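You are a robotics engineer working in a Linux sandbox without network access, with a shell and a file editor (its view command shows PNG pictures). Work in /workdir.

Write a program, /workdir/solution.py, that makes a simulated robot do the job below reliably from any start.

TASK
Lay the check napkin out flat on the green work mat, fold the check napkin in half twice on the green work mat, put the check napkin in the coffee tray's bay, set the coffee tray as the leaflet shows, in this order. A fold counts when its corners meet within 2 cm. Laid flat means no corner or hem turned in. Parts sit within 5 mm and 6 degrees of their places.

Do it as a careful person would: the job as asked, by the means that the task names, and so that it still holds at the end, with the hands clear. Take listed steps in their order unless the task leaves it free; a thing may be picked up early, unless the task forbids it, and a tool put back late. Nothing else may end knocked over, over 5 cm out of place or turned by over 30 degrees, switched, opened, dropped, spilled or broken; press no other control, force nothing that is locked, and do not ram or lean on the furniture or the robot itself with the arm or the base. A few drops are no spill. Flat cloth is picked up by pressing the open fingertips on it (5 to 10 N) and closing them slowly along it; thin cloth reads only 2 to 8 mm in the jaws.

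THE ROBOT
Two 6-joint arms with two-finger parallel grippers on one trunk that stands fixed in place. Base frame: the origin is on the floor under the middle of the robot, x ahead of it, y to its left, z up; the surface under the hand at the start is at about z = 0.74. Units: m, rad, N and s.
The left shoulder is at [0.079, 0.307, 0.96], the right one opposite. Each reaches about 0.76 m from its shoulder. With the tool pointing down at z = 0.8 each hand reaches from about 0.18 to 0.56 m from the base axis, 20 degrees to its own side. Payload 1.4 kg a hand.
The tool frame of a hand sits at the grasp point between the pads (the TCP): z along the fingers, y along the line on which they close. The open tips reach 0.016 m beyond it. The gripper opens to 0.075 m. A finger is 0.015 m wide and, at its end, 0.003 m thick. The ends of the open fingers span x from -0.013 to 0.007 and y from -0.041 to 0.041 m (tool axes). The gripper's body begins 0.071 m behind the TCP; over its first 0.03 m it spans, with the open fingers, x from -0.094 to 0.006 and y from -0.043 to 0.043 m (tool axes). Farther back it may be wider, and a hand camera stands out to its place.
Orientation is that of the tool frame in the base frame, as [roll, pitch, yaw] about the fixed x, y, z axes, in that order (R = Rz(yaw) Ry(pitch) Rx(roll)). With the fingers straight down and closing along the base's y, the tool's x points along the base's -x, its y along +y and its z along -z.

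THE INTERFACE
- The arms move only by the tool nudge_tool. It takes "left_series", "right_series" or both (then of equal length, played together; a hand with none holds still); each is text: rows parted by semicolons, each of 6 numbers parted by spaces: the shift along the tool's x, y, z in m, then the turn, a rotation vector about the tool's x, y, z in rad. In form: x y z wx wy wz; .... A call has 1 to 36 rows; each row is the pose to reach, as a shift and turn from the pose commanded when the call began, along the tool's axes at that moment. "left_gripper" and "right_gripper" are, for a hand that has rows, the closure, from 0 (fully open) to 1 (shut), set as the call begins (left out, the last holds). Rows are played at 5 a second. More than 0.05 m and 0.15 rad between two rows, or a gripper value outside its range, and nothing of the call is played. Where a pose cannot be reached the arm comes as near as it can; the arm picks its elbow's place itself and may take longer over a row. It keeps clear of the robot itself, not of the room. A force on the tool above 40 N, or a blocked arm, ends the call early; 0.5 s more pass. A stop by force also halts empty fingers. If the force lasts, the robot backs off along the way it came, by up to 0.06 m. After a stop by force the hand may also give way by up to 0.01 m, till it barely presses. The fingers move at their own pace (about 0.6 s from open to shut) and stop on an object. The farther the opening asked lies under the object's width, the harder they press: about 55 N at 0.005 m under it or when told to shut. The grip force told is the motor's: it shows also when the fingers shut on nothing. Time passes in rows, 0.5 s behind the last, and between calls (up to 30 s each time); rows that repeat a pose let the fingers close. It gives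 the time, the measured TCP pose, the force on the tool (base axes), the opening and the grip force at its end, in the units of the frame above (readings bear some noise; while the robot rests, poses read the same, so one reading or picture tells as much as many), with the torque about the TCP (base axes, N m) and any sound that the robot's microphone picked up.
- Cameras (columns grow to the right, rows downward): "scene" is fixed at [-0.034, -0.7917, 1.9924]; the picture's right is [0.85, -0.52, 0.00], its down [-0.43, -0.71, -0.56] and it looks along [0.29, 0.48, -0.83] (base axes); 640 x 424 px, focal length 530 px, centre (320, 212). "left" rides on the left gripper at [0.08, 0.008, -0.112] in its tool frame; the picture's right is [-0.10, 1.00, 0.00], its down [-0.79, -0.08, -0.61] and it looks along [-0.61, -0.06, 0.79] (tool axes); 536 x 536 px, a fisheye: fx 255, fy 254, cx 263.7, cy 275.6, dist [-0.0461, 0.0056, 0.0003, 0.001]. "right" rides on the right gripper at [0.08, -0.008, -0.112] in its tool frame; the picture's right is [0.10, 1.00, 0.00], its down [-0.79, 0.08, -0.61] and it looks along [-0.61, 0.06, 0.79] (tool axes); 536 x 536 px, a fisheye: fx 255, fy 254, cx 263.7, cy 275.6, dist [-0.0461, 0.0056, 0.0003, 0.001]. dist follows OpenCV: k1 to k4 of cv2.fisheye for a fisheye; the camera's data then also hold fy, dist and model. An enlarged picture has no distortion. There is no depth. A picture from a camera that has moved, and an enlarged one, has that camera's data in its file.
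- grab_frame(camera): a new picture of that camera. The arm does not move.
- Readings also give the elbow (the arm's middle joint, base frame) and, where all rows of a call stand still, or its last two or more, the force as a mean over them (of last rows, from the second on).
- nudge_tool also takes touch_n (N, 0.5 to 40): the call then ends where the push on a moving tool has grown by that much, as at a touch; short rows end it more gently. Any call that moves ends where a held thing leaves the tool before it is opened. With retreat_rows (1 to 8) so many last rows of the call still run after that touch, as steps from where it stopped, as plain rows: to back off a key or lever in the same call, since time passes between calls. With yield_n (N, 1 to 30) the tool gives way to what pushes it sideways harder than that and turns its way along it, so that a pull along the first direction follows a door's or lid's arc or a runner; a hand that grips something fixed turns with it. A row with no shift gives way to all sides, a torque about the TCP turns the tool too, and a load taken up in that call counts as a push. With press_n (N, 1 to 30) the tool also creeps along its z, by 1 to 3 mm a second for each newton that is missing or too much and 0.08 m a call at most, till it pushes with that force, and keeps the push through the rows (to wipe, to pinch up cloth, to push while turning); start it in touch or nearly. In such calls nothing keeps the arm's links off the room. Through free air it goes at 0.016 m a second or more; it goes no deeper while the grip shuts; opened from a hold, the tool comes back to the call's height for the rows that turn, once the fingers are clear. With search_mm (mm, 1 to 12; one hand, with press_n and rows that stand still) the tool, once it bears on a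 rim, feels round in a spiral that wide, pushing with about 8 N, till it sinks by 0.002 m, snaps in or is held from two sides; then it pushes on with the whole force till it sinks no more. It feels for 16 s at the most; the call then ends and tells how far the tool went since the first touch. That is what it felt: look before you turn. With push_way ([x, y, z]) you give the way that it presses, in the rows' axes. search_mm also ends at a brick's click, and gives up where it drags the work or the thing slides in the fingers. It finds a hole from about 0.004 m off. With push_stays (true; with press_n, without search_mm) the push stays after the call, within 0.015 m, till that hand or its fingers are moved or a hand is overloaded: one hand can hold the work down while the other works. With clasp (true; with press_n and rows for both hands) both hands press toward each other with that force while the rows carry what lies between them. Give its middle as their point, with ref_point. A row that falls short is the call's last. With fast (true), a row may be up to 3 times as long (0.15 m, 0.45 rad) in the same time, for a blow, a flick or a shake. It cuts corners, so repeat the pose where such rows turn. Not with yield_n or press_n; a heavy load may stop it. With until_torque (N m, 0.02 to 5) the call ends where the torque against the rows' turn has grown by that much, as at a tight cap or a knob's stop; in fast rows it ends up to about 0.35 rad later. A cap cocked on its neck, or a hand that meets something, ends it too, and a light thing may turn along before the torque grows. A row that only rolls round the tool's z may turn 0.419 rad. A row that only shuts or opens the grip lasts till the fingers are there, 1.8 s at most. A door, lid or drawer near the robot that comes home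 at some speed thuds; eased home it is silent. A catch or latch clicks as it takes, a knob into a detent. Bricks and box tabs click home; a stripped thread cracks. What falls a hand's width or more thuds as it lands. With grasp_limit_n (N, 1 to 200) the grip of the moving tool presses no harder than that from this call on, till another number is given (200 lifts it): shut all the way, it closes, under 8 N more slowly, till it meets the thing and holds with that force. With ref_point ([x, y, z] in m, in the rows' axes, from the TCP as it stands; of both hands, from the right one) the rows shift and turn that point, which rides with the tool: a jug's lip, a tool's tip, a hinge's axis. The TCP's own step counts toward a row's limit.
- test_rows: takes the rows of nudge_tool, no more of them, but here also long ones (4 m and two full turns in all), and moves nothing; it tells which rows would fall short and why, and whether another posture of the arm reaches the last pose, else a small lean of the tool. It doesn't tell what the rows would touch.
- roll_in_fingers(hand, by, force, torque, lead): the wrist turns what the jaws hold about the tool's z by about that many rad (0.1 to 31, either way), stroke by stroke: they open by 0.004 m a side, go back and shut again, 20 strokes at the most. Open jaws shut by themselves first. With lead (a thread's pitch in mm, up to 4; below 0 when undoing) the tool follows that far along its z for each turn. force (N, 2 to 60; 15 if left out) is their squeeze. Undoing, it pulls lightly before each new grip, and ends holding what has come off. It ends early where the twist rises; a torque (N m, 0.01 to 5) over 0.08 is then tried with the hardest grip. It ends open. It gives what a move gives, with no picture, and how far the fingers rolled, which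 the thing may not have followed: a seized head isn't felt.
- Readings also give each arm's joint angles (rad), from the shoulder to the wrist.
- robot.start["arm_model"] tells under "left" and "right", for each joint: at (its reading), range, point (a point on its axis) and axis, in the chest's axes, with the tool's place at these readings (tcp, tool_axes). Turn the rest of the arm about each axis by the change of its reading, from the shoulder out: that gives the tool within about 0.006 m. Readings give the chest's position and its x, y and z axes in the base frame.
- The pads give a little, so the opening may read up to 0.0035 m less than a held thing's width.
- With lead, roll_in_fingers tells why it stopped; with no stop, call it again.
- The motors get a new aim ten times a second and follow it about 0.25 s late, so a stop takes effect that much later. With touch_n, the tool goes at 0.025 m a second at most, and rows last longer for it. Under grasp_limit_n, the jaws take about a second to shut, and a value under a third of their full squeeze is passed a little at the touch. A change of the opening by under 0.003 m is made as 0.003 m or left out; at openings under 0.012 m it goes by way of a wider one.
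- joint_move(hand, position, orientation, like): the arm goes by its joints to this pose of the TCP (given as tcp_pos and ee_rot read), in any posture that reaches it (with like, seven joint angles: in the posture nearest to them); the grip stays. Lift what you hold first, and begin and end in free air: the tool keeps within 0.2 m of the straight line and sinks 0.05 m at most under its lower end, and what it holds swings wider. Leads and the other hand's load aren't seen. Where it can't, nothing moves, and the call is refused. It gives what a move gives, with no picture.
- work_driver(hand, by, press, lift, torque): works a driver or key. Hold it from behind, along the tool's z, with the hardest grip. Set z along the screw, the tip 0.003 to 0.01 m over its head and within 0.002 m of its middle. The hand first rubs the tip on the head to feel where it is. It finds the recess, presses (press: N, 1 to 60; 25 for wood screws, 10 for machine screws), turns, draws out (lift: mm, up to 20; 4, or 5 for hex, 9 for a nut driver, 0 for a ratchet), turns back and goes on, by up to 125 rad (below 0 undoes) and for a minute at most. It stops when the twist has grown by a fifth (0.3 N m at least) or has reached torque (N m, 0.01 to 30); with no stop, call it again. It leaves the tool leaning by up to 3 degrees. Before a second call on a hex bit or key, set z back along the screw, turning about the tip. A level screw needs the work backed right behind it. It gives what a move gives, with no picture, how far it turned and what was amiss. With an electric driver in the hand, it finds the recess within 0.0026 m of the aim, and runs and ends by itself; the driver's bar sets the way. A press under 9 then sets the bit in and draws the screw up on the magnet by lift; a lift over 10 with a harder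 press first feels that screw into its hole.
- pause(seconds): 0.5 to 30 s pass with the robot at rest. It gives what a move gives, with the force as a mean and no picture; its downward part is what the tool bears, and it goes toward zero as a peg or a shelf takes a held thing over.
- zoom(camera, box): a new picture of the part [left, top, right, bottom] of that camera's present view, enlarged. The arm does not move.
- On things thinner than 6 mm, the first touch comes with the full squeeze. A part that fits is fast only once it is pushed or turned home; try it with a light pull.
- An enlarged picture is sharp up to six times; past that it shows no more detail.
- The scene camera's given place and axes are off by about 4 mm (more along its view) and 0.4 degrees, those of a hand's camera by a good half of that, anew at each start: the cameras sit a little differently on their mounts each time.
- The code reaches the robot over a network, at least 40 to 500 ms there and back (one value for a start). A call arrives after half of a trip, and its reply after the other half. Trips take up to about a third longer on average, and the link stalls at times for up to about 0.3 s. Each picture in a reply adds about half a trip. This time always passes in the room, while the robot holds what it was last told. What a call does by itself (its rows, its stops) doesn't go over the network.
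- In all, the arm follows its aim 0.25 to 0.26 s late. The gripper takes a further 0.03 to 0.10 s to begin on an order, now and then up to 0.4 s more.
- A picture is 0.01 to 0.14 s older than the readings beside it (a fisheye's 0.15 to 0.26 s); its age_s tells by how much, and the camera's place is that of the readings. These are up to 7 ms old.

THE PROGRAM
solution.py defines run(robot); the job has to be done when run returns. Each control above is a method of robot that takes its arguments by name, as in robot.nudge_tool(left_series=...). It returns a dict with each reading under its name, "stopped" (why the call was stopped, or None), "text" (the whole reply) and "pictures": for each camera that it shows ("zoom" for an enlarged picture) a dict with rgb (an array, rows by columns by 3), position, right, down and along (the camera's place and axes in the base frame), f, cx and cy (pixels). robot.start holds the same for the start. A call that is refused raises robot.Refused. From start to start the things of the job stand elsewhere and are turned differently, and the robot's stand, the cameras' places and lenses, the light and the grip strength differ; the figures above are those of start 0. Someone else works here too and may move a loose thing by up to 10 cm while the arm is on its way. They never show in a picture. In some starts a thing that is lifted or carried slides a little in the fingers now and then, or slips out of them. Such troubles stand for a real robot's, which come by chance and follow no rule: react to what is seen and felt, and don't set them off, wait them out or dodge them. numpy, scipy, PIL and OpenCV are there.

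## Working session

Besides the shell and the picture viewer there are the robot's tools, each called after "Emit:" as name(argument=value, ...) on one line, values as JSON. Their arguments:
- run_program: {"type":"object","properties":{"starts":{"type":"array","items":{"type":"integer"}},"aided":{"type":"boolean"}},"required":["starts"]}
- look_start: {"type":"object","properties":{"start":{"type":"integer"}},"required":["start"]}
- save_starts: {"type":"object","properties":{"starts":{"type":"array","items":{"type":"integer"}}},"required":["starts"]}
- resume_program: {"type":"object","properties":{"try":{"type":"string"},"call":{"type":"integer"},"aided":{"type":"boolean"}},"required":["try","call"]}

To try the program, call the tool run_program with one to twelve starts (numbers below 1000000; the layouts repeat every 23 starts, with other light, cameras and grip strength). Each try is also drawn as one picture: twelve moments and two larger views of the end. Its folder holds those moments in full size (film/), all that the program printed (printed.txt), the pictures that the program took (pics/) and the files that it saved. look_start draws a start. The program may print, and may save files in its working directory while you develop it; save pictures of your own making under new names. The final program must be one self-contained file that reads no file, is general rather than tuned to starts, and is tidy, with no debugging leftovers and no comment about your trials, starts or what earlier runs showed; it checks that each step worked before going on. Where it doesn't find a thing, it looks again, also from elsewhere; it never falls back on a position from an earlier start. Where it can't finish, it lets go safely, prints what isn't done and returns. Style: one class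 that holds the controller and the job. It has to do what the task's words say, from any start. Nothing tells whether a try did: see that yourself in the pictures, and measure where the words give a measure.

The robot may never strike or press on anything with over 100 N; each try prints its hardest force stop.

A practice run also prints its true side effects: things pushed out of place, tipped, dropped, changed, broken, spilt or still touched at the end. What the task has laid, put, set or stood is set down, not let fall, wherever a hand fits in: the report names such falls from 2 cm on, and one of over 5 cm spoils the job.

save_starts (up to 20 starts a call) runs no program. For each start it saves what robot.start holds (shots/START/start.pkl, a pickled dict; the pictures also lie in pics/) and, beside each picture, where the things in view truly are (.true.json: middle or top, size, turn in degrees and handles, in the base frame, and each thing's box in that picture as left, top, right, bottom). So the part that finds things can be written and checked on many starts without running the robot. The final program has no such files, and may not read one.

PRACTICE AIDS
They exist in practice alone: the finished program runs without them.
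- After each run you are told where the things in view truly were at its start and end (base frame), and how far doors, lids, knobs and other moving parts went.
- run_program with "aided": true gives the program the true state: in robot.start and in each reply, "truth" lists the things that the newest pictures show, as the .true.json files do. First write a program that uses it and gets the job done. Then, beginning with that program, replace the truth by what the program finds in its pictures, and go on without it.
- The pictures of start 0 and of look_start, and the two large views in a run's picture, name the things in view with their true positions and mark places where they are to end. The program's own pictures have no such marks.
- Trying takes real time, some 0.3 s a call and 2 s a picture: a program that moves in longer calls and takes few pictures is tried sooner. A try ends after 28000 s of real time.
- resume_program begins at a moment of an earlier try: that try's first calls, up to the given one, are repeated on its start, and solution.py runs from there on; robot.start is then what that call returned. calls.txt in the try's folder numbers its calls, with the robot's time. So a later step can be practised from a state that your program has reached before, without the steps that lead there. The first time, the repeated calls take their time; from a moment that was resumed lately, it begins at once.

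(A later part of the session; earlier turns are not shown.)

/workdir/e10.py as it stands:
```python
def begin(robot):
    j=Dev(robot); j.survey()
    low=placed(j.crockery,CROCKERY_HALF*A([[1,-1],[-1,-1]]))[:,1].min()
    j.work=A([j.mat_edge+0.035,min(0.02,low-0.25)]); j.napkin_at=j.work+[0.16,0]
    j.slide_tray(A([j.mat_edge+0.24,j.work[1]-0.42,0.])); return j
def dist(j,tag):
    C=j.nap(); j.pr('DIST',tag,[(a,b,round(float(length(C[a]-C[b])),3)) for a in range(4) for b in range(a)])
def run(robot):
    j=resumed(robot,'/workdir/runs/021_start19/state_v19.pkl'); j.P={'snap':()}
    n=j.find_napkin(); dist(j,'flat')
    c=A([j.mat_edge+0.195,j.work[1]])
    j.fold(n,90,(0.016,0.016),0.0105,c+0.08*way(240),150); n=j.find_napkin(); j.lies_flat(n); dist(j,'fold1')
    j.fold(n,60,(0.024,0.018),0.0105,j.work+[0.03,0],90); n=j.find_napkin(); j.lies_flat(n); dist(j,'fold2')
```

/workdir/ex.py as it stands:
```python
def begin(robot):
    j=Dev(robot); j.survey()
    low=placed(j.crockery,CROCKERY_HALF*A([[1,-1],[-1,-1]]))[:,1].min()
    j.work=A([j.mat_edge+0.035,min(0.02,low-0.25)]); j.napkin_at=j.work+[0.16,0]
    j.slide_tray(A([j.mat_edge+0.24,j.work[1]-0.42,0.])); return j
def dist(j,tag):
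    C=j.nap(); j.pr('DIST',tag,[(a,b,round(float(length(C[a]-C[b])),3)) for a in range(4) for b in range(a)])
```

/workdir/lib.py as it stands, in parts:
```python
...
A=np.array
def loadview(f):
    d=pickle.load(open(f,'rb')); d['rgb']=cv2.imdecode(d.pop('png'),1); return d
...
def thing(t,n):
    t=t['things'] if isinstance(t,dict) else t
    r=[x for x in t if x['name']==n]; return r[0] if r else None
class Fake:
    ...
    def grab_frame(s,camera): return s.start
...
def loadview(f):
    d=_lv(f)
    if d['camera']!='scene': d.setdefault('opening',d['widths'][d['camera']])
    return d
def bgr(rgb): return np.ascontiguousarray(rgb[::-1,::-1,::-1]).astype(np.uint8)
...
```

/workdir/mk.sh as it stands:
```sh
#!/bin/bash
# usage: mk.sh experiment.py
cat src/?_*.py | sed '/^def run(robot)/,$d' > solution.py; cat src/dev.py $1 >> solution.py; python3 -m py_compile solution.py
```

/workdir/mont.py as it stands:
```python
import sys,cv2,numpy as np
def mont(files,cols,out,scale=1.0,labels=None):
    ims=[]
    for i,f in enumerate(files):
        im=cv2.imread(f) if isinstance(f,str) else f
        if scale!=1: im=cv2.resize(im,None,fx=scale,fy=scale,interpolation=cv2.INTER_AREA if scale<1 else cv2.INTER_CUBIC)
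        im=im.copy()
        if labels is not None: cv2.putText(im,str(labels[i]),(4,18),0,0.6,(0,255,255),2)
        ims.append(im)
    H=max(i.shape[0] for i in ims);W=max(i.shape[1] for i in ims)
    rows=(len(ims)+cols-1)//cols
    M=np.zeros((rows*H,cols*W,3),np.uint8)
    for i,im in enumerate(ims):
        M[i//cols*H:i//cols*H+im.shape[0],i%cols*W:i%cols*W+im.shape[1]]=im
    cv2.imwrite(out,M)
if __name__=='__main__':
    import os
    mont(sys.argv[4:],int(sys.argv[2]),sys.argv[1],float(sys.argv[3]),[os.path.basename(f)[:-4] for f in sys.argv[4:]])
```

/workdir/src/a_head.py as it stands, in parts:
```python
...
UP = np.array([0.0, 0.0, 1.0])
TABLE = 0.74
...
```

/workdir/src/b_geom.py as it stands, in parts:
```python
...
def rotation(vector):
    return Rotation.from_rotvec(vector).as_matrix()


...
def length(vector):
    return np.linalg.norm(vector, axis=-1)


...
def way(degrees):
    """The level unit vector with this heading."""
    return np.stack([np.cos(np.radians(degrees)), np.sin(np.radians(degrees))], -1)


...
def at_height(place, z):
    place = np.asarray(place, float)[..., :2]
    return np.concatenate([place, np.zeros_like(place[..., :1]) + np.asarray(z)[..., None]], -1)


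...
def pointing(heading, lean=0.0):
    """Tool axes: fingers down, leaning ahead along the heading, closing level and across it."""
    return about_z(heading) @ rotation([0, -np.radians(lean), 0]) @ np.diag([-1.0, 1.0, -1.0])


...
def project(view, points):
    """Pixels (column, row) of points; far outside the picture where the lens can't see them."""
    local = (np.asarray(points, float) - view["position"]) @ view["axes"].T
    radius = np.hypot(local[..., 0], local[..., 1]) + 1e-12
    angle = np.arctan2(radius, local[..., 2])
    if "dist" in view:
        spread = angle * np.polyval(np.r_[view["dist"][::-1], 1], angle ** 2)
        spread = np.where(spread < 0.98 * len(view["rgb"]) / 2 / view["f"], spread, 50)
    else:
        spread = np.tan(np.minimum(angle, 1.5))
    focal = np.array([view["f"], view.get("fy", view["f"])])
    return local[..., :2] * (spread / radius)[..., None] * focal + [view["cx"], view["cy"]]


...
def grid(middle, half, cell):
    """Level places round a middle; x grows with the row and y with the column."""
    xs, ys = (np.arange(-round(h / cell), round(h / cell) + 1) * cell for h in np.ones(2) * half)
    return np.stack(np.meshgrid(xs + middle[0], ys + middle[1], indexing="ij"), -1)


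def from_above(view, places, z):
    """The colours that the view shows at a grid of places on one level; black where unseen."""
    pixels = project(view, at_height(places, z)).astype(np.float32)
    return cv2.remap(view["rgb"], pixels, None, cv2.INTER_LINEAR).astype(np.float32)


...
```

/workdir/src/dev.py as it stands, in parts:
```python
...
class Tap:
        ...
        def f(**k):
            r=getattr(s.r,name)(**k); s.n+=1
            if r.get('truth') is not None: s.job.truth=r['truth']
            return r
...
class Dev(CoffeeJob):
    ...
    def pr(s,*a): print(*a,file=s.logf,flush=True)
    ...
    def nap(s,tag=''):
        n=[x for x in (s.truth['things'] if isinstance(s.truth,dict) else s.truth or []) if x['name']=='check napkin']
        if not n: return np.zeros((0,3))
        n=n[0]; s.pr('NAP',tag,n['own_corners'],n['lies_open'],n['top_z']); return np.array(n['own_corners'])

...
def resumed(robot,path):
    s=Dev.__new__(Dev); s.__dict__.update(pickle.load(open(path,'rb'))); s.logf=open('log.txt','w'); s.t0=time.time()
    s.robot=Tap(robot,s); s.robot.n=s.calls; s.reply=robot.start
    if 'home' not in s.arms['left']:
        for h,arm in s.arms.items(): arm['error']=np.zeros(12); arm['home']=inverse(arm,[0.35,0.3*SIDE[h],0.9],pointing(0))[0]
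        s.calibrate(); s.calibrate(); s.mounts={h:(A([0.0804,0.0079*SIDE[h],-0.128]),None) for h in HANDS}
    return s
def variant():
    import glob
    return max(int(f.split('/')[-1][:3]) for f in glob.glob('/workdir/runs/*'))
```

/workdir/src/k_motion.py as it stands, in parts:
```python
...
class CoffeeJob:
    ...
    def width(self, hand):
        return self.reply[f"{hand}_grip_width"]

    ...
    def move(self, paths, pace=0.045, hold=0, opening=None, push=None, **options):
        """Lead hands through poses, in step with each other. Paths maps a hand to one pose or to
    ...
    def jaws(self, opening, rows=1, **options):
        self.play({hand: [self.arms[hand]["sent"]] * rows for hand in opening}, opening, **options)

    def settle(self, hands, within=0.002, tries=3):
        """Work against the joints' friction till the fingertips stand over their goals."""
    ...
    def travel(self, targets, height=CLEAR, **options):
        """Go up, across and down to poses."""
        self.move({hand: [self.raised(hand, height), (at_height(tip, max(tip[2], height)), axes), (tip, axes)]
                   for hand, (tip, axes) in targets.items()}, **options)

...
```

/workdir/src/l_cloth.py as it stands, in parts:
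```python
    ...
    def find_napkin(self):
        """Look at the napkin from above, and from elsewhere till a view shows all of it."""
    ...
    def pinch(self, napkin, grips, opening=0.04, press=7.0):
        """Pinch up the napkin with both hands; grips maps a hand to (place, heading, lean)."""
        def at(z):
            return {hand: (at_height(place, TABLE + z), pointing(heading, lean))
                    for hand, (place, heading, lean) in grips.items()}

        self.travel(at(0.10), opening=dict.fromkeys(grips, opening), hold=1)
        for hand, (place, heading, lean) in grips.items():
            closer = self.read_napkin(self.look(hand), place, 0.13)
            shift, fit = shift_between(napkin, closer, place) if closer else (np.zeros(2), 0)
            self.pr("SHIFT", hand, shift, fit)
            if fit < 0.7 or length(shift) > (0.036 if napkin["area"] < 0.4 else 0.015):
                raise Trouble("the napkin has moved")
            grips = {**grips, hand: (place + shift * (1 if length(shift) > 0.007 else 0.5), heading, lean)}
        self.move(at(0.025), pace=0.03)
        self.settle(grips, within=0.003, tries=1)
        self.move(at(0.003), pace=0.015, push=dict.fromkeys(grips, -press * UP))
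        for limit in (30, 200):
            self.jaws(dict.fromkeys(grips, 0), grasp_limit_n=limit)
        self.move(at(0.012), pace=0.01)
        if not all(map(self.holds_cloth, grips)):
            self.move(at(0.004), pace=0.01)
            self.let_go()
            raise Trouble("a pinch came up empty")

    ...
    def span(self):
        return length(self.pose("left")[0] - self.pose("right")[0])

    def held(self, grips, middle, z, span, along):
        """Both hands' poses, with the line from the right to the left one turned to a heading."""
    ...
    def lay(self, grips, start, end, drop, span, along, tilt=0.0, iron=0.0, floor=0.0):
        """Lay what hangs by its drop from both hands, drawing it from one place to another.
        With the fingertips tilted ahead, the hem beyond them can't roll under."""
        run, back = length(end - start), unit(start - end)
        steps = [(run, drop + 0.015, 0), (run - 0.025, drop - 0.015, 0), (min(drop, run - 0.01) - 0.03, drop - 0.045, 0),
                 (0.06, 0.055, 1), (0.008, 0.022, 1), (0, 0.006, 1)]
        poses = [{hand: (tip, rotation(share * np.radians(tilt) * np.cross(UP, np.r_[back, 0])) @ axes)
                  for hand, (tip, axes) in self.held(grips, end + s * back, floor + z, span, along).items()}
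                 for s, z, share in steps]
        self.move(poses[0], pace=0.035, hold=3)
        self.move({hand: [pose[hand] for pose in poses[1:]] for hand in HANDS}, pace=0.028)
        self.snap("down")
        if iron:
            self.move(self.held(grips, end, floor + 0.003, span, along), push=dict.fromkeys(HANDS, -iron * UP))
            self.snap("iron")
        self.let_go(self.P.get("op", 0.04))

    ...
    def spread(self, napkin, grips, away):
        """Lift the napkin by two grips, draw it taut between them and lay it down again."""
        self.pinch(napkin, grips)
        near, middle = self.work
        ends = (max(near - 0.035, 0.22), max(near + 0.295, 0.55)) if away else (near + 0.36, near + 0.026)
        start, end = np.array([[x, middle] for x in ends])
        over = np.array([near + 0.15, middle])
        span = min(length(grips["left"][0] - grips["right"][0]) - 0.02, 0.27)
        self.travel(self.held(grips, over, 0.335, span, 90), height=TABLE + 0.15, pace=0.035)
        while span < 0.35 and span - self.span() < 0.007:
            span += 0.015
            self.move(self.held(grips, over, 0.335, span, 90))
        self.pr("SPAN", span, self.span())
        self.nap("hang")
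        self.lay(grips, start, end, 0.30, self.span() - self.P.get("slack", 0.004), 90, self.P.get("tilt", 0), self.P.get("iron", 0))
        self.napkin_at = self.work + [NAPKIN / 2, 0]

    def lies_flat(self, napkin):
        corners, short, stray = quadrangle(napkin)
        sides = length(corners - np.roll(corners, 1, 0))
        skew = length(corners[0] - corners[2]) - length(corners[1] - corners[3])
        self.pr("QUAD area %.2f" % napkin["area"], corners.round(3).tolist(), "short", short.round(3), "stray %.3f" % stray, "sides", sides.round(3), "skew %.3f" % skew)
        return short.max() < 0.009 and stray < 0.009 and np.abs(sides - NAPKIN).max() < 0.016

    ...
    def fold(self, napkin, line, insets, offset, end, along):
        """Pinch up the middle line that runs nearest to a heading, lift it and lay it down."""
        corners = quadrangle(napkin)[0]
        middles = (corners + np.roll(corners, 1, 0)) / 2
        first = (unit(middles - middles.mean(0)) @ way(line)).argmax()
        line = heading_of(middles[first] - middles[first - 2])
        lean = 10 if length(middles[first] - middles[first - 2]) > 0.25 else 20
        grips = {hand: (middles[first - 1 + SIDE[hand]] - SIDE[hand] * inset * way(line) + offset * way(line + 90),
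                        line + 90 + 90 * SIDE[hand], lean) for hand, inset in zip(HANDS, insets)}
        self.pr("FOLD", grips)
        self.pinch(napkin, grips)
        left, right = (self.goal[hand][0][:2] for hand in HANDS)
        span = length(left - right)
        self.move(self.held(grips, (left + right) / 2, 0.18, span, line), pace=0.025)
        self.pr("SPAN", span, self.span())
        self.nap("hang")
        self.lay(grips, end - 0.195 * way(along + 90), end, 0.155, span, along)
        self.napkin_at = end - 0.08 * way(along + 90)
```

```bash
cd /workdir && cut -c1-220 runs/023_start19/log.txt; python3 - <<'E'
import cv2,glob
from mont import mont
fs=sorted(glob.glob('runs/023_start19/top*.png'))
mont([cv2.imread(f) for f in fs],2,'v/a.png',1,fs)
E
```

```text
  find_napkin<find_napkin c97 t 164.2 1 l [0.256 0.438 0.971] err [-1.  0.  1.] F [-0.1, 0.6, 0.4] w 0.0398 0.1
  find_napkin<find_napkin c97 t 164.2 1 r [ 0.36  -0.058  1.039] err [-1. -1. -1.] F [1.7, 1.1, 0.6] w 0.0398 0.0
  view 20 right find_napkin
NAP look [[0.294, 0.189, 0.741], [0.614, 0.176, 0.741], [0.608, -0.155, 0.741], [0.283, -0.142, 0.741]] 0.97 0.752
SAVED v20 call 98 clock 164.2
NAP  [[0.294, 0.189, 0.741], [0.614, 0.176, 0.741], [0.608, -0.155, 0.741], [0.283, -0.142, 0.741]] 0.97 0.752
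DIST flat [(1, 0, 0.32), (2, 0, 0.466), (2, 1, 0.331), (3, 0, 0.331), (3, 1, 0.459), (3, 2, 0.325)]
FOLD {'left': (array([0.4465, 0.1689]), np.float64(268.68974121385736), 10), 'right': (array([ 0.4396, -0.1327]), np.float64(88.68974121385733), 10)}
  pinch<pinch c99 t 169.5 7 l [0.447 0.168 0.84 ] err [ 1. -1.  0.] F [-0.4, 0.4, 1.0] w 0.0398 0.0
  pinch<pinch c99 t 169.5 7 r [ 0.439 -0.134  0.839] err [-0. -1. -1.] F [0.9, 1.7, 0.7] w 0.0398 0.0
  view 21 left pinch
SHIFT left [-0.008 -0.006] 0.97396314
  view 22 right pinch
SHIFT right [0.    0.002] 0.985304
  pinch<pinch c116 t 185.1 25 l [0.438 0.163 0.766] err [-0. -0.  1.] F [0.6, 1.0, 1.6] w 0.0398 0.0
  pinch<pinch c116 t 185.1 25 r [ 0.44  -0.133  0.765] err [ 0. -1. -0.] F [-0.7, -0.7, 1.6] w 0.0398 0.0
  pinch<pinch c117 t 186.7 27 l [0.435 0.163 0.741] err [-3. -0. -2.] F [0.5, 0.5, 8.7] w 0.0398 0.0
  pinch<pinch c117 t 186.7 27 r [ 0.438 -0.134  0.743] err [-2. -3. -0.] F [1.1, 0.2, 10.7] w 0.0398 0.0
  jaws<pinch c118 t 189.8 32 l [0.435 0.163 0.741] err [-3. -0. -2.] F [0.2, 0.3, 10.4] w 0.0018 33.0
  jaws<pinch c118 t 189.8 32 r [ 0.437 -0.134  0.742] err [-2. -3. -1.] F [0.2, 1.1, 10.2] w 0.002 30.6
  jaws<pinch c119 t 190.8 34 l [0.435 0.163 0.741] err [-3. -0. -2.] F [0.0, 1.0, 10.0] w 0.0018 32.7
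  jaws<pinch c119 t 190.8 34 r [ 0.437 -0.134  0.742] err [-2. -3. -1.] F [0.2, -0.2, 10.6] w 0.0016 58.8
  pinch<pinch c120 t 191.9 36 l [0.43  0.166 0.744] err [-9.  3. -8.] F [0.2, 0.2, -1.1] w 0.0018 32.7
  pinch<pinch c120 t 191.9 36 r [ 0.432 -0.136  0.744] err [-7. -4. -8.] F [0.0, 0.8, -0.5] w 0.0016 59.2
  fold<run c121 t 194.2 42 l [0.442 0.162 0.919] err [-0. -1. -1.] F [0.4, 0.0, -1.2] w 0.0018 32.7
  fold<run c121 t 194.2 42 r [ 0.436 -0.133  0.918] err [ 0. -2. -2.] F [-0.5, 0.2, -1.9] w 0.0016 58.8
SPAN 0.2946016961550912 0.295741430816557
NAP hang [[0.43, 0.188, 0.786], [0.428, 0.18, 0.754], [0.42, -0.153, 0.749], [0.425, -0.142, 0.777]] 0.1 0.931
  lay<fold c122 t 197.8 51 l [0.388 0.192 0.909] err [ 0. -1. -1.] F [1.6, -0.4, 0.2] w 0.0018 32.8
  lay<fold c122 t 197.8 51 r [0.641 0.046 0.909] err [-2. -0. -1.] F [-2.7, -2.2, -1.3] w 0.0018 59.0
  lay<fold c123 t 201.1 59 l [0.293 0.02  0.75 ] err [ 3. -4.  4.] F [-0.8, 0.8, 1.4] w 0.0018 32.5
  lay<fold c123 t 201.1 59 r [ 0.548 -0.121  0.746] err [3. 1. 0.] F [5.0, 1.7, 1.2] w 0.0016 59.0
  jaws<let_go c124 t 202.4 62 l [0.293 0.02  0.75 ] err [ 3. -4.  4.] F [-0.2, 1.5, 1.4] w 0.0398 0.0
  jaws<let_go c124 t 202.4 62 r [ 0.545 -0.124  0.746] err [ 0. -1. -0.] F [3.3, 0.0, 1.3] w 0.0396 0.0
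  let_go<lay c125 t 203.9 64 l [0.291 0.025 0.854] err [ 1.  1. -1.] F [-0.3, 1.8, -1.0] w 0.0398 0.1
  let_go<lay c125 t 203.9 64 r [ 0.547 -0.125  0.852] err [ 2. -2. -3.] F [-0.8, 0.1, -0.6] w 0.0396 0.1
  find_napkin<find_napkin c126 t 207.8 67 l [0.257 0.437 0.969] err [ 0. -1. -1.] F [-1.0, 0.0, -1.0] w 0.0398 0.1
  find_napkin<find_napkin c126 t 207.8 67 r [ 0.364 -0.056  1.039] err [-1. -1. -1.] F [1.3, 0.6, 0.3] w 0.0396 0.1
  view 23 right find_napkin
NAP look [[0.33, 0.145, 0.747], [0.335, 0.134, 0.741], [0.627, -0.023, 0.741], [0.621, -0.005, 0.743]] 0.47 0.759
SAVED v23 call 127 clock 207.8
QUAD area 0.51 [[0.567, -0.133], [0.649, -0.002], [0.348, 0.169], [0.276, 0.03]] short [0.002 0.002 0.007 0.002] stray 0.004 sides [0.334 0.155 0.346 0.157] skew -0.001
NAP  [[0.33, 0.145, 0.747], [0.335, 0.134, 0.741], [0.627, -0.023, 0.741], [0.621, -0.005, 0.743]] 0.47 0.759
DIST fold1 [(1, 0, 0.013), (2, 0, 0.341), (2, 1, 0.332), (3, 0, 0.327), (3, 1, 0.318), (3, 2, 0.019)]
FOLD {'left': (array([0.4775, 0.0676]), np.float64(240.3091914124991), 20), 'right': (array([ 0.4212, -0.031 ]), np.float64(60.3091914124991), 20)}
  pinch<pinch c128 t 213.8 72 l [0.481 0.074 0.839] err [ 3.  6. -1.] F [0.5, 1.3, 0.4] w 0.04 0.6
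  pinch<pinch c128 t 213.8 72 r [ 0.42  -0.04   0.837] err [-1. -9. -3.] F [0.2, -1.2, 0.2] w 0.0396 0.1
  view 24 left pinch
SHIFT left [-0.016 -0.018] 0.9730354
```

View /workdir/v/a.png

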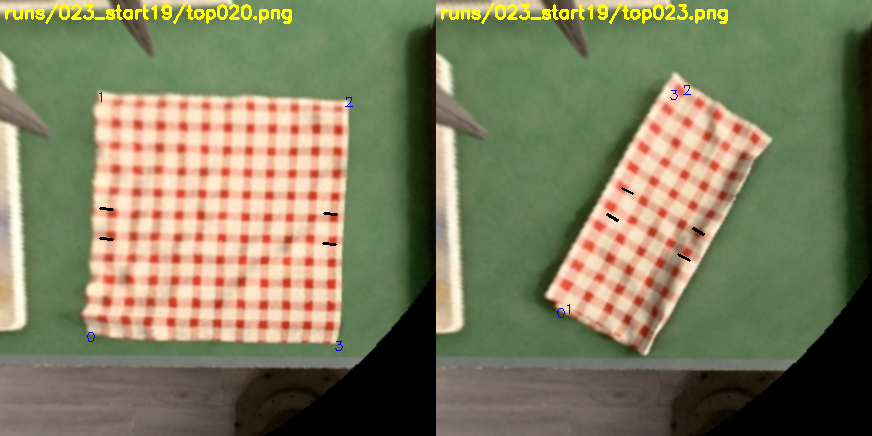

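```bash
cd /workdir && cat > t20.py <<'E'
import sys
from lib import *
ims=[]
for a in sys.argv[1:]:
    r,k=a.split(':'); v=loadview(f'runs/{r}/view{int(k):03d}.pkl'); t=thing(v['truth'],'check napkin'); C=A(t['own_corners']); m=A(t['centre'][:2])
    im=bgr(from_above(v,grid(m,0.22,0.001),TABLE+0.002))
    for i,c in enumerate(C):
        p=(int(220-(c[1]-m[1])*1000),int(220-(c[0]-m[0])*1000)); cv2.circle(im,p,2,(255,0,0),-1); cv2.putText(im,str(i),(p[0]+3,p[1]),0,0.4,(255,0,0),1)
    ims.append(im); print(v['position'],v.get('age_s'),t)
mont(ims,3,'v/a.png',1,sys.argv[1:])
E
python3 t20.py 023_start19:23 023_start19:24
```

```text
[ 0.2774 -0.137   1.1341] 0.18 {'name': 'check napkin', 'centre': [0.453, 0.014, 0.743], 'corners': [[0.344, 0.154, 0.752], [0.269, 0.025, 0.756], [0.557, -0.137, 0.743], [0.634, -0.011, 0.741]], 'top_z': 0.759, 'own_corners': [[0.33, 0.145, 0.747], [0.335, 0.134, 0.741], [0.627, -0.023, 0.741], [0.621, -0.005, 0.743]], 'lies_open': 0.47}
[0.5462 0.1709 0.9334] 0.231 {'name': 'check napkin', 'centre': [0.453, 0.014, 0.743], 'corners': [[0.344, 0.154, 0.752], [0.269, 0.025, 0.756], [0.557, -0.137, 0.743], [0.634, -0.011, 0.741]], 'top_z': 0.759, 'own_corners': [[0.33, 0.145, 0.747], [0.335, 0.134, 0.741], [0.627, -0.023, 0.741], [0.621, -0.005, 0.743]], 'lies_open': 0.47}
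```

View /workdir/v/a.png

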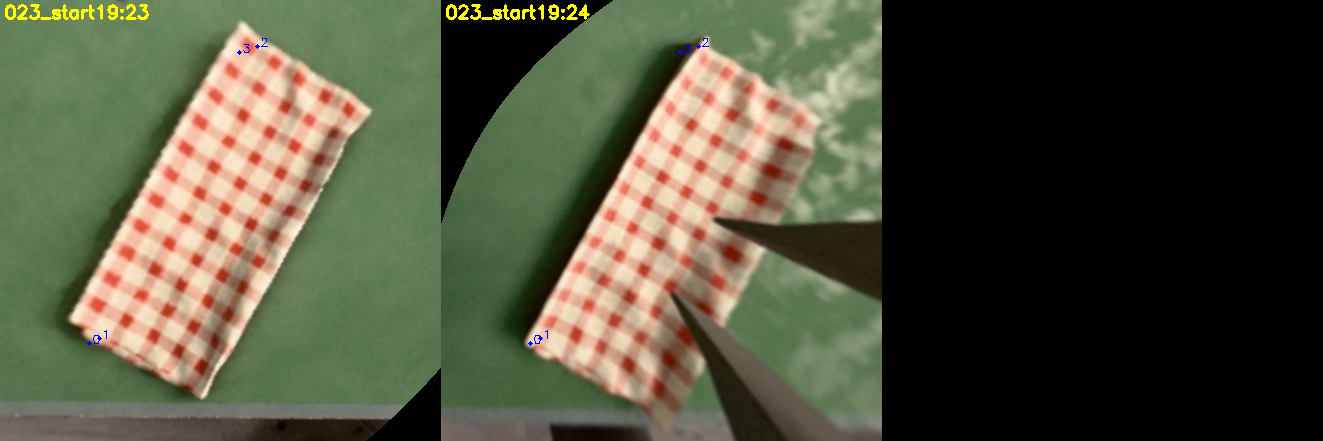

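```bash
cd /workdir && python3 - <<'E'
import re
s=open('src/l_cloth.py').read()
s=s.replace("""        self.move(self.held(grips, (left + right) / 2, 0.18, span, line), pace=0.025)
        self.pr("SPAN", span, self.span())
        self.nap("hang")
        self.lay(grips, end - 0.195 * way(along + 90), end, 0.155, span, along)
""","""        self.move(self.held(grips, (left + right) / 2, 0.205, span, line), pace=0.025)
        self.pr("SPAN", span, self.span())
        self.nap("hang")
        self.lay(grips, end - 0.21 * way(along + 90), end, 0.18, span, along, self.P.get("ftilt", 0))
""")
s=s.replace("""(min(drop, run - 0.01) - 0.03, drop - 0.045, 0),""","""(min(drop - 0.03, run - 0.06), drop - 0.045, 0),""")
s=s.replace("""length(shift) > (0.036 if napkin["area"] < 0.4 else 0.015)""","""length(shift) > 0.03""")
s=s.replace("""self.P.get("tilt", 0)""","""self.P.get("tilt", 30)""")
open('src/l_cloth.py','w').write(s)
E
cat > e.py <<'E'
def run(robot):
    j=resumed(robot,'/workdir/runs/021_start19/state_v19.pkl'); k=variant(); j.P=[dict(off=0.0105),dict(off=0.0),dict(off=0.005,ftilt=30)][k%3]; j.pr('VARIANT',j.P)
    try:
        n=j.find_napkin(); dist(j,'flat')
        c=A([j.mat_edge+0.195,j.work[1]])
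        j.fold(n,90,(0.016,0.016),j.P['off'],c+0.08*way(240),150); n=j.find_napkin(); j.lies_flat(n); dist(j,'fold1')
        j.fold(n,60,(0.024,0.018),j.P['off'],j.work+[0.03,0],90); n=j.find_napkin(); j.lies_flat(n); dist(j,'fold2')
    except Trouble as t: j.pr('END',t)
E
cat ex.py e.py > e10.py; ./mk.sh e10.py
```

```text
(no output)
```

Emit:
resume_program(try="021_start19", call=96, aided=true)

```text
start 19: the program ran to its end; ended at 257 s after 65 calls; force stops 0; side effects: none; picture: runs/024_start19/film.png
truly, at the start (base frame, m): check napkin middle [0.481, 0.035, 0.763], its own corners [[0.52, 0.163, 0.743], [0.489, 0.046, 0.74], [0.372, -0.06, 0.741], [0.527, 0.026, 0.751]], 20% lying open; coffee tray's bay top [0.449, -0.318, 0.746], turned -87.0 degrees; coffee tray middle [0.544, -0.313, 0.75], turned -87.0 degrees; blue coffee beaker middle [0.341, 0.409, 0.771], turned -86.0 degrees; blue coffee beaker middle [0.431, 0.329, 0.771], turned -86.0 degrees; cream pourer middle [0.516, 0.335, 0.778], turned -86.0 degrees; small tumbler middle [0.511, 0.42, 0.782], turned -86.0 degrees; small tumbler middle [0.601, 0.34, 0.782], turned -86.0 degrees; yellow sugar pot middle [0.426, 0.414, 0.77], turned -86.0 degrees; sugar pot lid middle [0.347, 0.324, 0.759], turned -86.0 degrees; crockery tray middle [0.471, 0.375, 0.746], turned -86.0 degrees
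truly, at the end (base frame, m): check napkin middle [0.41, -0.023, 0.748], its own corners [[0.468, -0.061, 0.741], [0.458, 0.095, 0.741], [0.495, 0.114, 0.741], [0.445, -0.111, 0.741]], 37% lying open; green work mat top [0.52, 0.05, 0.74], turned 0.0 degrees; coffee tray middle [0.498, -0.394, 0.75], turned -89.0 degrees; blue coffee beaker middle [0.341, 0.409, 0.771], turned -86.0 degrees; blue coffee beaker middle [0.431, 0.329, 0.771], turned -86.0 degrees; cream pourer middle [0.516, 0.335, 0.778], turned -86.0 degrees; small tumbler middle [0.511, 0.42, 0.782], turned -86.0 degrees; small tumbler middle [0.601, 0.34, 0.782], turned -86.0 degrees; yellow sugar pot middle [0.426, 0.414, 0.77], turned -86.0 degrees; sugar pot lid middle [0.347, 0.324, 0.759], turned -86.0 degrees; crockery tray middle [0.471, 0.375, 0.746], turned -86.0 degrees
```

Emit:
resume_program(try="021_start19", call=96, aided=true)

```text
start 19: the program ran to its end; ended at 240 s after 50 calls; force stops 0; side effects: ct napkin is still touched; picture: runs/025_start19/film.png
truly, at the start (base frame, m): check napkin middle [0.481, 0.035, 0.763], its own corners [[0.52, 0.163, 0.743], [0.489, 0.046, 0.74], [0.372, -0.06, 0.741], [0.527, 0.026, 0.751]], 20% lying open; coffee tray's bay top [0.449, -0.318, 0.746], turned -87.0 degrees; coffee tray middle [0.544, -0.313, 0.75], turned -87.0 degrees; blue coffee beaker middle [0.341, 0.409, 0.771], turned -86.0 degrees; blue coffee beaker middle [0.431, 0.329, 0.771], turned -86.0 degrees; cream pourer middle [0.516, 0.335, 0.778], turned -86.0 degrees; small tumbler middle [0.511, 0.42, 0.782], turned -86.0 degrees; small tumbler middle [0.601, 0.34, 0.782], turned -86.0 degrees; yellow sugar pot middle [0.426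, 0.414, 0.77], turned -86.0 degrees; sugar pot lid middle [0.347, 0.324, 0.759], turned -86.0 degrees; crockery tray middle [0.471, 0.375, 0.746], turned -86.0 degrees
truly, at the end (base frame, m): check napkin middle [0.415, -0.017, 0.754], its own corners [[0.444, 0.018, 0.746], [0.48, 0.084, 0.741], [0.492, 0.083, 0.741], [0.507, -0.033, 0.75]], 27% lying open; green work mat top [0.52, 0.05, 0.74], turned 0.0 degrees; coffee tray middle [0.498, -0.394, 0.75], turned -89.0 degrees; blue coffee beaker middle [0.341, 0.409, 0.771], turned -86.0 degrees; blue coffee beaker middle [0.431, 0.329, 0.771], turned -86.0 degrees; cream pourer middle [0.516, 0.335, 0.778], turned -86.0 degrees; small tumbler middle [0.511, 0.42, 0.782], turned -86.0 degrees; small tumbler middle [0.601, 0.34, 0.782], turned -86.0 degrees; yellow sugar pot middle [0.426, 0.414, 0.77], turned -86.0 degrees; sugar pot lid middle [0.347, 0.324, 0.759], turned -86.0 degrees; crockery tray middle [0.471, 0.375, 0.746], turned -86.0 degrees
```

Emit:
resume_program(try="021_start19", call=96, aided=true)

```text
start 19: the program ran to its end; ended at 261 s after 68 calls; force stops 0; side effects: none; picture: runs/026_start19/film.png
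truly, at the start (base frame, m): check napkin middle [0.481, 0.035, 0.763], its own corners [[0.52, 0.163, 0.743], [0.489, 0.046, 0.74], [0.372, -0.06, 0.741], [0.527, 0.026, 0.751]], 20% lying open; coffee tray's bay top [0.449, -0.318, 0.746], turned -87.0 degrees; coffee tray middle [0.544, -0.313, 0.75], turned -87.0 degrees; blue coffee beaker middle [0.341, 0.409, 0.771], turned -86.0 degrees; blue coffee beaker middle [0.431, 0.329, 0.771], turned -86.0 degrees; cream pourer middle [0.516, 0.335, 0.778], turned -86.0 degrees; small tumbler middle [0.511, 0.42, 0.782], turned -86.0 degrees; small tumbler middle [0.601, 0.34, 0.782], turned -86.0 degrees; yellow sugar pot middle [0.426, 0.414, 0.77], turned -86.0 degrees; sugar pot lid middle [0.347, 0.324, 0.759], turned -86.0 degrees; crockery tray middle [0.471, 0.375, 0.746], turned -86.0 degrees
truly, at the end (base frame, m): check napkin middle [0.399, -0.017, 0.75], its own corners [[0.463, -0.022, 0.743], [0.447, 0.095, 0.741], [0.497, 0.063, 0.741], [0.456, -0.024, 0.741]], 31% lying open; green work mat top [0.52, 0.05, 0.74], turned 0.0 degrees; coffee tray middle [0.498, -0.394, 0.75], turned -89.0 degrees; blue coffee beaker middle [0.341, 0.409, 0.771], turned -86.0 degrees; blue coffee beaker middle [0.431, 0.329, 0.771], turned -86.0 degrees; cream pourer middle [0.516, 0.335, 0.778], turned -86.0 degrees; small tumbler middle [0.511, 0.42, 0.782], turned -86.0 degrees; small tumbler middle [0.601, 0.34, 0.782], turned -86.0 degrees; yellow sugar pot middle [0.426, 0.414, 0.77], turned -86.0 degrees; sugar pot lid middle [0.347, 0.324, 0.759], turned -86.0 degrees; crockery tray middle [0.471, 0.375, 0.746], turned -86.0 degrees
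```

```bash
cd /workdir && cat > show.py <<'E'
import cv2,glob,sys
from mont import mont
fs=[f for d in sys.argv[3:] for f in sorted(glob.glob(glob.glob(f'runs/{d}*')[0]+'/top*.png'))[int(sys.argv[2]):]]
mont([cv2.imread(f)[40:-40,40:-40] for f in fs],int(sys.argv[1]),'v/a.png',1,[f[5:].replace('start','').replace('/top',':')[:-4] for f in fs])
E
grep -hE "VARIANT|SAVED|SHIFT|NAP hang|NAP look|DIST fold|END|TROUBLE|jaws<pinch" runs/02[4-6]_start19/log.txt | cut -c1-200; python3 show.py 4 1 024 025 026
```

```text
VARIANT {'off': 0.0105}
NAP look [[0.294, 0.189, 0.741], [0.614, 0.176, 0.741], [0.608, -0.155, 0.741], [0.283, -0.142, 0.741]] 0.97 0.752
SAVED v20 call 102 clock 167.7
SHIFT left [-0.008 -0.006] 0.9730663
SHIFT right [0.    0.002] 0.9856712
  jaws<pinch c115 t 186.7 30 l [0.434 0.163 0.741] err [-4.  0. -2.] F [0.3, 0.3, 8.9] w 0.0018 34.7
  jaws<pinch c115 t 186.7 30 r [ 0.438 -0.134  0.742] err [-2. -2. -1.] F [-0.3, 0.5, 10.4] w 0.002 31.0
  jaws<pinch c116 t 187.7 31 l [0.434 0.163 0.741] err [-4.  0. -2.] F [-0.1, 1.0, 9.3] w 0.0018 34.9
  jaws<pinch c116 t 187.7 31 r [ 0.438 -0.133  0.742] err [-2. -2. -1.] F [0.0, 0.7, 10.9] w 0.0016 59.3
NAP hang [[0.436, 0.187, 0.81], [0.432, 0.181, 0.777], [0.425, -0.153, 0.773], [0.428, -0.143, 0.803]] 0.09 0.955
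NAP look [[0.33, 0.144, 0.744], [0.359, 0.174, 0.741], [0.648, 0.013, 0.741], [0.623, -0.003, 0.741]] 0.54 0.756
SAVED v23 call 131 clock 211.8
DIST fold1 [(1, 0, 0.042), (2, 0, 0.344), (2, 1, 0.331), (3, 0, 0.328), (3, 1, 0.318), (3, 2, 0.03)]
SHIFT left [-0.008 -0.006] 0.9822342
SHIFT right [0.002 0.002] 0.98700666
  jaws<pinch c145 t 231.5 100 l [0.478 0.077 0.743] err [-0.  1. -0.] F [-1.5, 1.7, 8.4] w 0.0018 32.0
  jaws<pinch c145 t 231.5 100 r [ 0.418 -0.035  0.744] err [-5. -3.  1.] F [-3.2, -1.1, 11.6] w 0.0016 59.5
  jaws<pinch c146 t 233.0 105 l [0.478 0.077 0.743] err [-0.  1. -0.] F [-1.4, 0.4, 8.9] w 0.0018 32.3
  jaws<pinch c146 t 233.0 105 r [ 0.418 -0.034  0.744] err [-5. -2.  1.] F [-1.0, -1.8, 11.9] w 0.0016 59.0
NAP hang [[0.381, 0.01, 0.748], [0.483, 0.087, 0.798], [0.493, 0.104, 0.773], [0.411, -0.045, 0.741]] 0.12 0.953
NAP look [[0.468, -0.061, 0.741], [0.458, 0.095, 0.741], [0.495, 0.114, 0.741], [0.445, -0.111, 0.741]] 0.37 0.777
SAVED v26 call 161 clock 257.1
DIST fold2 [(1, 0, 0.156), (2, 0, 0.177), (2, 1, 0.042), (3, 0, 0.055), (3, 1, 0.206), (3, 2, 0.23)]
VARIANT {'off': 0.0}
NAP look [[0.294, 0.189, 0.741], [0.614, 0.176, 0.741], [0.608, -0.155, 0.741], [0.283, -0.142, 0.741]] 0.97 0.752
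SAVED v20 call 98 clock 164.2
SHIFT left [-0.006 -0.006] 0.9734767
SHIFT right [0. 0.] 0.98661697
  jaws<pinch c111 t 183.2 26 l [0.447 0.163 0.741] err [-4.  0. -2.] F [-1.7, 1.0, 8.7] w 0.002 29.5
  jaws<pinch c111 t 183.2 26 r [ 0.448 -0.135  0.743] err [-2. -2. -0.] F [-0.3, 0.3, 9.9] w 0.002 31.0
  jaws<pinch c112 t 184.8 29 l [0.447 0.163 0.741] err [-4.  0. -2.] F [-1.0, 0.4, 8.8] w 0.0016 58.5
  jaws<pinch c112 t 184.8 29 r [ 0.448 -0.135  0.743] err [-2. -2. -0.] F [-1.0, 0.5, 9.8] w 0.0016 58.9
NAP hang [[0.453, 0.185, 0.792], [0.457, 0.178, 0.789], [0.45, -0.157, 0.79], [0.447, -0.145, 0.79]] 0.1 0.955
NAP look [[0.339, 0.161, 0.743], [0.352, 0.165, 0.744], [0.641, -0.006, 0.741], [0.632, 0.001, 0.741]] 0.5 0.756
SAVED v23 call 127 clock 209.0
DIST fold1 [(1, 0, 0.014), (2, 0, 0.345), (2, 1, 0.336), (3, 0, 0.334), (3, 1, 0.325), (3, 2, 0.011)]
SHIFT left [-0.008 -0.006] 0.9849697
SHIFT right [0.    0.006] 0.9862216
  jaws<pinch c141 t 229.5 100 l [0.486 0.068 0.743] err [ 5. 10.  0.] F [0.8, 3.3, 9.4] w 0.0018 30.3
  jaws<pinch c141 t 229.5 100 r [ 0.421 -0.045  0.744] err [-8. -9.  1.] F [-0.9, -3.4, 13.1] w 0.0016 30.7
  jaws<pinch c142 t 230.5 102 l [0.486 0.068 0.743] err [ 5. 10.  0.] F [2.9, 2.8, 11.1] w 0.0016 59.3
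  jaws<pinch c142 t 230.5 102 r [ 0.421 -0.045  0.744] err [-8. -9.  1.] F [-0.3, -1.2, 12.4] w 0.0016 58.5
NAP hang [[0.442, 0.028, 0.741], [0.499, 0.071, 0.787], [0.512, 0.066, 0.787], [0.476, -0.047, 0.741]] 0.11 0.953
TROUBLE an arm fell short [('left hand out of reach, approached as far as the arm can', 'row 12 (row 12: the arm would meet the other arm; short by 0.015 m and 0.0 rad)')]
END an arm fell short
VARIANT {'off': 0.005, 'ftilt': 30}
NAP look [[0.294, 0.189, 0.741], [0.614, 0.176, 0.741], [0.608, -0.155, 0.741], [0.283, -0.142, 0.741]] 0.97 0.752
SAVED v20 call 98 clock 164.2
SHIFT left [-0.008 -0.006] 0.97391444
SHIFT right [0.002 0.002] 0.9852042
  jaws<pinch c118 t 189.7 30 l [0.442 0.163 0.741] err [-2. -0. -2.] F [0.8, -0.4, 8.8] w 0.0018 30.8
  jaws<pinch c118 t 189.7 30 r [ 0.446 -0.133  0.742] err [-0. -1. -1.] F [0.1, 0.8, 10.4] w 0.002 30.9
  jaws<pinch c119 t 190.7 32 l [0.442 0.163 0.741] err [-2. -0. -2.] F [-0.9, 0.6, 9.5] w 0.0016 59.0
  jaws<pinch c119 t 190.7 32 r [ 0.446 -0.133  0.742] err [-0. -1. -1.] F [0.3, 1.3, 10.0] w 0.0016 59.0
NAP hang [[0.452, 0.192, 0.808], [0.451, 0.18, 0.793], [0.44, -0.15, 0.79], [0.434, -0.138, 0.79]] 0.1 0.955
NAP look [[0.325, 0.149, 0.746], [0.352, 0.165, 0.741], [0.637, -0.011, 0.741], [0.622, 0.003, 0.741]] 0.51 0.761
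SAVED v23 call 134 clock 215.9
DIST fold1 [(1, 0, 0.032), (2, 0, 0.351), (2, 1, 0.335), (3, 0, 0.331), (3, 1, 0.315), (3, 2, 0.021)]
SHIFT left [-0.008 -0.004] 0.98265386
SHIFT right [0.    0.004] 0.9865384
  jaws<pinch c148 t 236.3 97 l [0.475 0.069 0.743] err [4. 8. 0.] F [0.8, 2.9, 9.8] w 0.0018 30.3
  jaws<pinch c148 t 236.3 97 r [ 0.411 -0.043  0.744] err [-9. -9.  1.] F [-1.1, -2.3, 13.5] w 0.002 31.2
  jaws<pinch c149 t 237.3 99 l [0.475 0.069 0.743] err [4. 8. 0.] F [0.3, 3.1, 10.9] w 0.0016 58.8
  jaws<pinch c149 t 237.3 99 r [ 0.411 -0.043  0.744] err [-9. -9.  1.] F [-1.3, -2.7, 13.0] w 0.0018 58.7
NAP hang [[0.419, 0.033, 0.757], [0.475, 0.08, 0.797], [0.473, 0.061, 0.769], [0.457, 0.011, 0.742]] 0.09 0.951
NAP look [[0.463, -0.022, 0.743], [0.447, 0.095, 0.741], [0.497, 0.063, 0.741], [0.456, -0.024, 0.741]] 0.31 0.771
SAVED v26 call 164 clock 261.1
DIST fold2 [(1, 0, 0.118), (2, 0, 0.092), (2, 1, 0.059), (3, 0, 0.008), (3, 1, 0.119), (3, 2, 0.096)]
```

View /workdir/v/a.png

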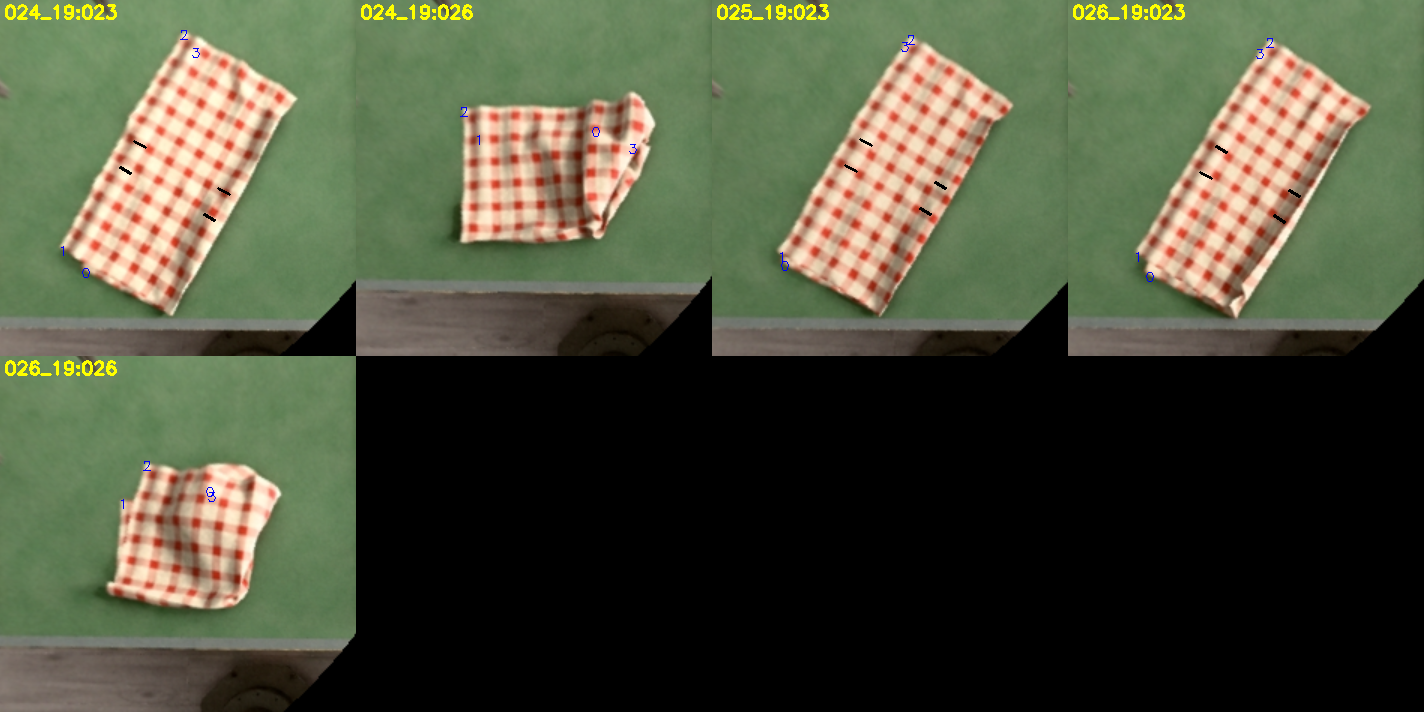

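```bash
cd /workdir
cat > e.py <<'E'
def one(j,hand,place,heading,lean,opening,press,tag,scoop=0,roll=0):
    R=pointing(heading,lean); side=way(heading+90)
    R=rotation(np.radians(roll)*np.r_[way(heading),0])@R
    at=lambda z,s=0:{hand:(at_height(place+s*side,TABLE+z),R)}
    j.travel(at(0.06),opening={hand:opening},height=TABLE+.08); j.move(at(0.025),pace=0.03); j.settle([hand],within=0.002,tries=2)
    j.move(at(0.003),pace=0.015,push={hand:-press*UP})
    def snap(t):
        im=j.robot.grab_frame(camera=hand)['pictures'][hand]['rgb']; j.ns=getattr(j,'ns',0)+1; cv2.imwrite('snap%03d_%s_%s.png'%(j.ns,tag,t),im[110:340,130:400,::-1])
    snap('down'); s=0
    if scoop:
        for w in np.linspace(opening,0,5)[1:]:
            s=scoop*(opening-w)/2
            j.move(at(0.003,s),push={hand:-press*UP},opening={hand:w},grasp_limit_n=30)
    else: j.jaws({hand:0},grasp_limit_n=30)
    j.jaws({hand:0},grasp_limit_n=200); snap('shut')
    j.move(at(0.05,s),pace=0.015); snap('up'); j.pr('RESULT',tag,j.width(hand)); j.nap()
    j.move(at(0.006,s),pace=0.015); j.jaws({hand:opening}); j.move(at(0.08,s)); snap('off')
def run(robot):
    j=resumed(robot,'/workdir/runs/025_start19/state_v23.pkl'); k=variant(); j.P={}; j.pr('VARIANT',k%2)
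    a,b=A([0.352,0.165]),A([0.641,-0.006]); inw=way(240)
    try:
        if k%2:
            one(j,'left',a+(b-a)*.5+.014*inw,240,10,0.04,22,'22N')
            one(j,'left',a+(b-a)*.2+.014*inw,240,10,0.075,12,'wide')
        else:
            one(j,'left',a+(b-a)*.5+.019*inw,-30,0,0.052,7,'scoop',scoop=-1)
        j.find_napkin()
    except Trouble as t: j.pr('END',t)
E
cat ex.py e.py > e10.py; ./mk.sh e10.py
cat > snaps.py <<'E'
import cv2,glob,sys
from mont import mont
fs=[f for d in sys.argv[2:] for p in('snap','top') for f in sorted(glob.glob(glob.glob(f'runs/{d}*')[0]+f'/{p}*.png'))]
def ld(f):
    im=cv2.imread(f); return cv2.resize(im[70:-70,45:-45],(270,230),interpolation=cv2.INTER_AREA) if '/top' in f else im
mont([ld(f) for f in fs],int(sys.argv[1]),'v/a.png',1,[f[5:8]+f.split('/')[-1][4:-4] for f in fs])
E
```

```text
(no output)
```

Emit:
resume_program(try="025_start19", call=127, aided=true)

```text
start 19: the program ran to its end; ended at 260 s after 35 calls; force stops 0; side effects: none; picture: runs/027_start19/film.png
truly, at the start (base frame, m): check napkin middle [0.481, 0.035, 0.763], its own corners [[0.52, 0.163, 0.743], [0.489, 0.046, 0.74], [0.372, -0.06, 0.741], [0.527, 0.026, 0.751]], 20% lying open; coffee tray's bay top [0.449, -0.318, 0.746], turned -87.0 degrees; coffee tray middle [0.544, -0.313, 0.75], turned -87.0 degrees; blue coffee beaker middle [0.341, 0.409, 0.771], turned -86.0 degrees; blue coffee beaker middle [0.431, 0.329, 0.771], turned -86.0 degrees; cream pourer middle [0.516, 0.335, 0.778], turned -86.0 degrees; small tumbler middle [0.511, 0.42, 0.782], turned -86.0 degrees; small tumbler middle [0.601, 0.34, 0.782], turned -86.0 degrees; yellow sugar pot middle [0.426, 0.414, 0.77], turned -86.0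 degrees; sugar pot lid middle [0.347, 0.324, 0.759], turned -86.0 degrees; crockery tray middle [0.471, 0.375, 0.746], turned -86.0 degrees
truly, at the end (base frame, m): check napkin middle [0.446, 0.041, 0.745], its own corners [[0.407, 0.147, 0.741], [0.397, 0.164, 0.741], [0.609, 0.064, 0.741], [0.612, 0.04, 0.741]], 44% lying open; green work mat top [0.52, 0.05, 0.74], turned 0.0 degrees; coffee tray middle [0.498, -0.394, 0.75], turned -89.0 degrees; blue coffee beaker middle [0.341, 0.409, 0.771], turned -86.0 degrees; blue coffee beaker middle [0.431, 0.329, 0.771], turned -86.0 degrees; cream pourer middle [0.516, 0.335, 0.778], turned -86.0 degrees; small tumbler middle [0.511, 0.42, 0.782], turned -86.0 degrees; small tumbler middle [0.601, 0.34, 0.782], turned -86.0 degrees; yellow sugar pot middle [0.426, 0.414, 0.77], turned -86.0 degrees; sugar pot lid middle [0.347, 0.324, 0.759], turned -86.0 degrees; crockery tray middle [0.471, 0.375, 0.746], turned -86.0 degrees
```

Emit:
resume_program(try="025_start19", call=127, aided=true)

```text
start 19: the program ran to its end; ended at 242 s after 25 calls; force stops 0; side effects: none; picture: runs/028_start19/film.png
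truly, at the start (base frame, m): check napkin middle [0.481, 0.035, 0.763], its own corners [[0.52, 0.163, 0.743], [0.489, 0.046, 0.74], [0.372, -0.06, 0.741], [0.527, 0.026, 0.751]], 20% lying open; coffee tray's bay top [0.449, -0.318, 0.746], turned -87.0 degrees; coffee tray middle [0.544, -0.313, 0.75], turned -87.0 degrees; blue coffee beaker middle [0.341, 0.409, 0.771], turned -86.0 degrees; blue coffee beaker middle [0.431, 0.329, 0.771], turned -86.0 degrees; cream pourer middle [0.516, 0.335, 0.778], turned -86.0 degrees; small tumbler middle [0.511, 0.42, 0.782], turned -86.0 degrees; small tumbler middle [0.601, 0.34, 0.782], turned -86.0 degrees; yellow sugar pot middle [0.426, 0.414, 0.77], turned -86.0 degrees; sugar pot lid middle [0.347, 0.324, 0.759], turned -86.0 degrees; crockery tray middle [0.471, 0.375, 0.746], turned -86.0 degrees
truly, at the end (base frame, m): check napkin middle [0.454, 0.015, 0.745], its own corners [[0.365, 0.162, 0.741], [0.377, 0.164, 0.742], [0.625, 0.016, 0.741], [0.62, 0.014, 0.741]], 46% lying open; green work mat top [0.52, 0.05, 0.74], turned 0.0 degrees; coffee tray's bay top [0.403, -0.396, 0.746], turned -89.0 degrees; coffee tray middle [0.498, -0.394, 0.75], turned -89.0 degrees; blue coffee beaker middle [0.341, 0.409, 0.771], turned -86.0 degrees; blue coffee beaker middle [0.431, 0.329, 0.771], turned -86.0 degrees; cream pourer middle [0.516, 0.335, 0.778], turned -86.0 degrees; small tumbler middle [0.511, 0.42, 0.782], turned -86.0 degrees; small tumbler middle [0.601, 0.34, 0.782], turned -86.0 degrees; yellow sugar pot middle [0.426, 0.414, 0.77], turned -86.0 degrees; sugar pot lid middle [0.347, 0.324, 0.759], turned -86.0 degrees; crockery tray middle [0.471, 0.375, 0.746], turned -86.0 degrees
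```

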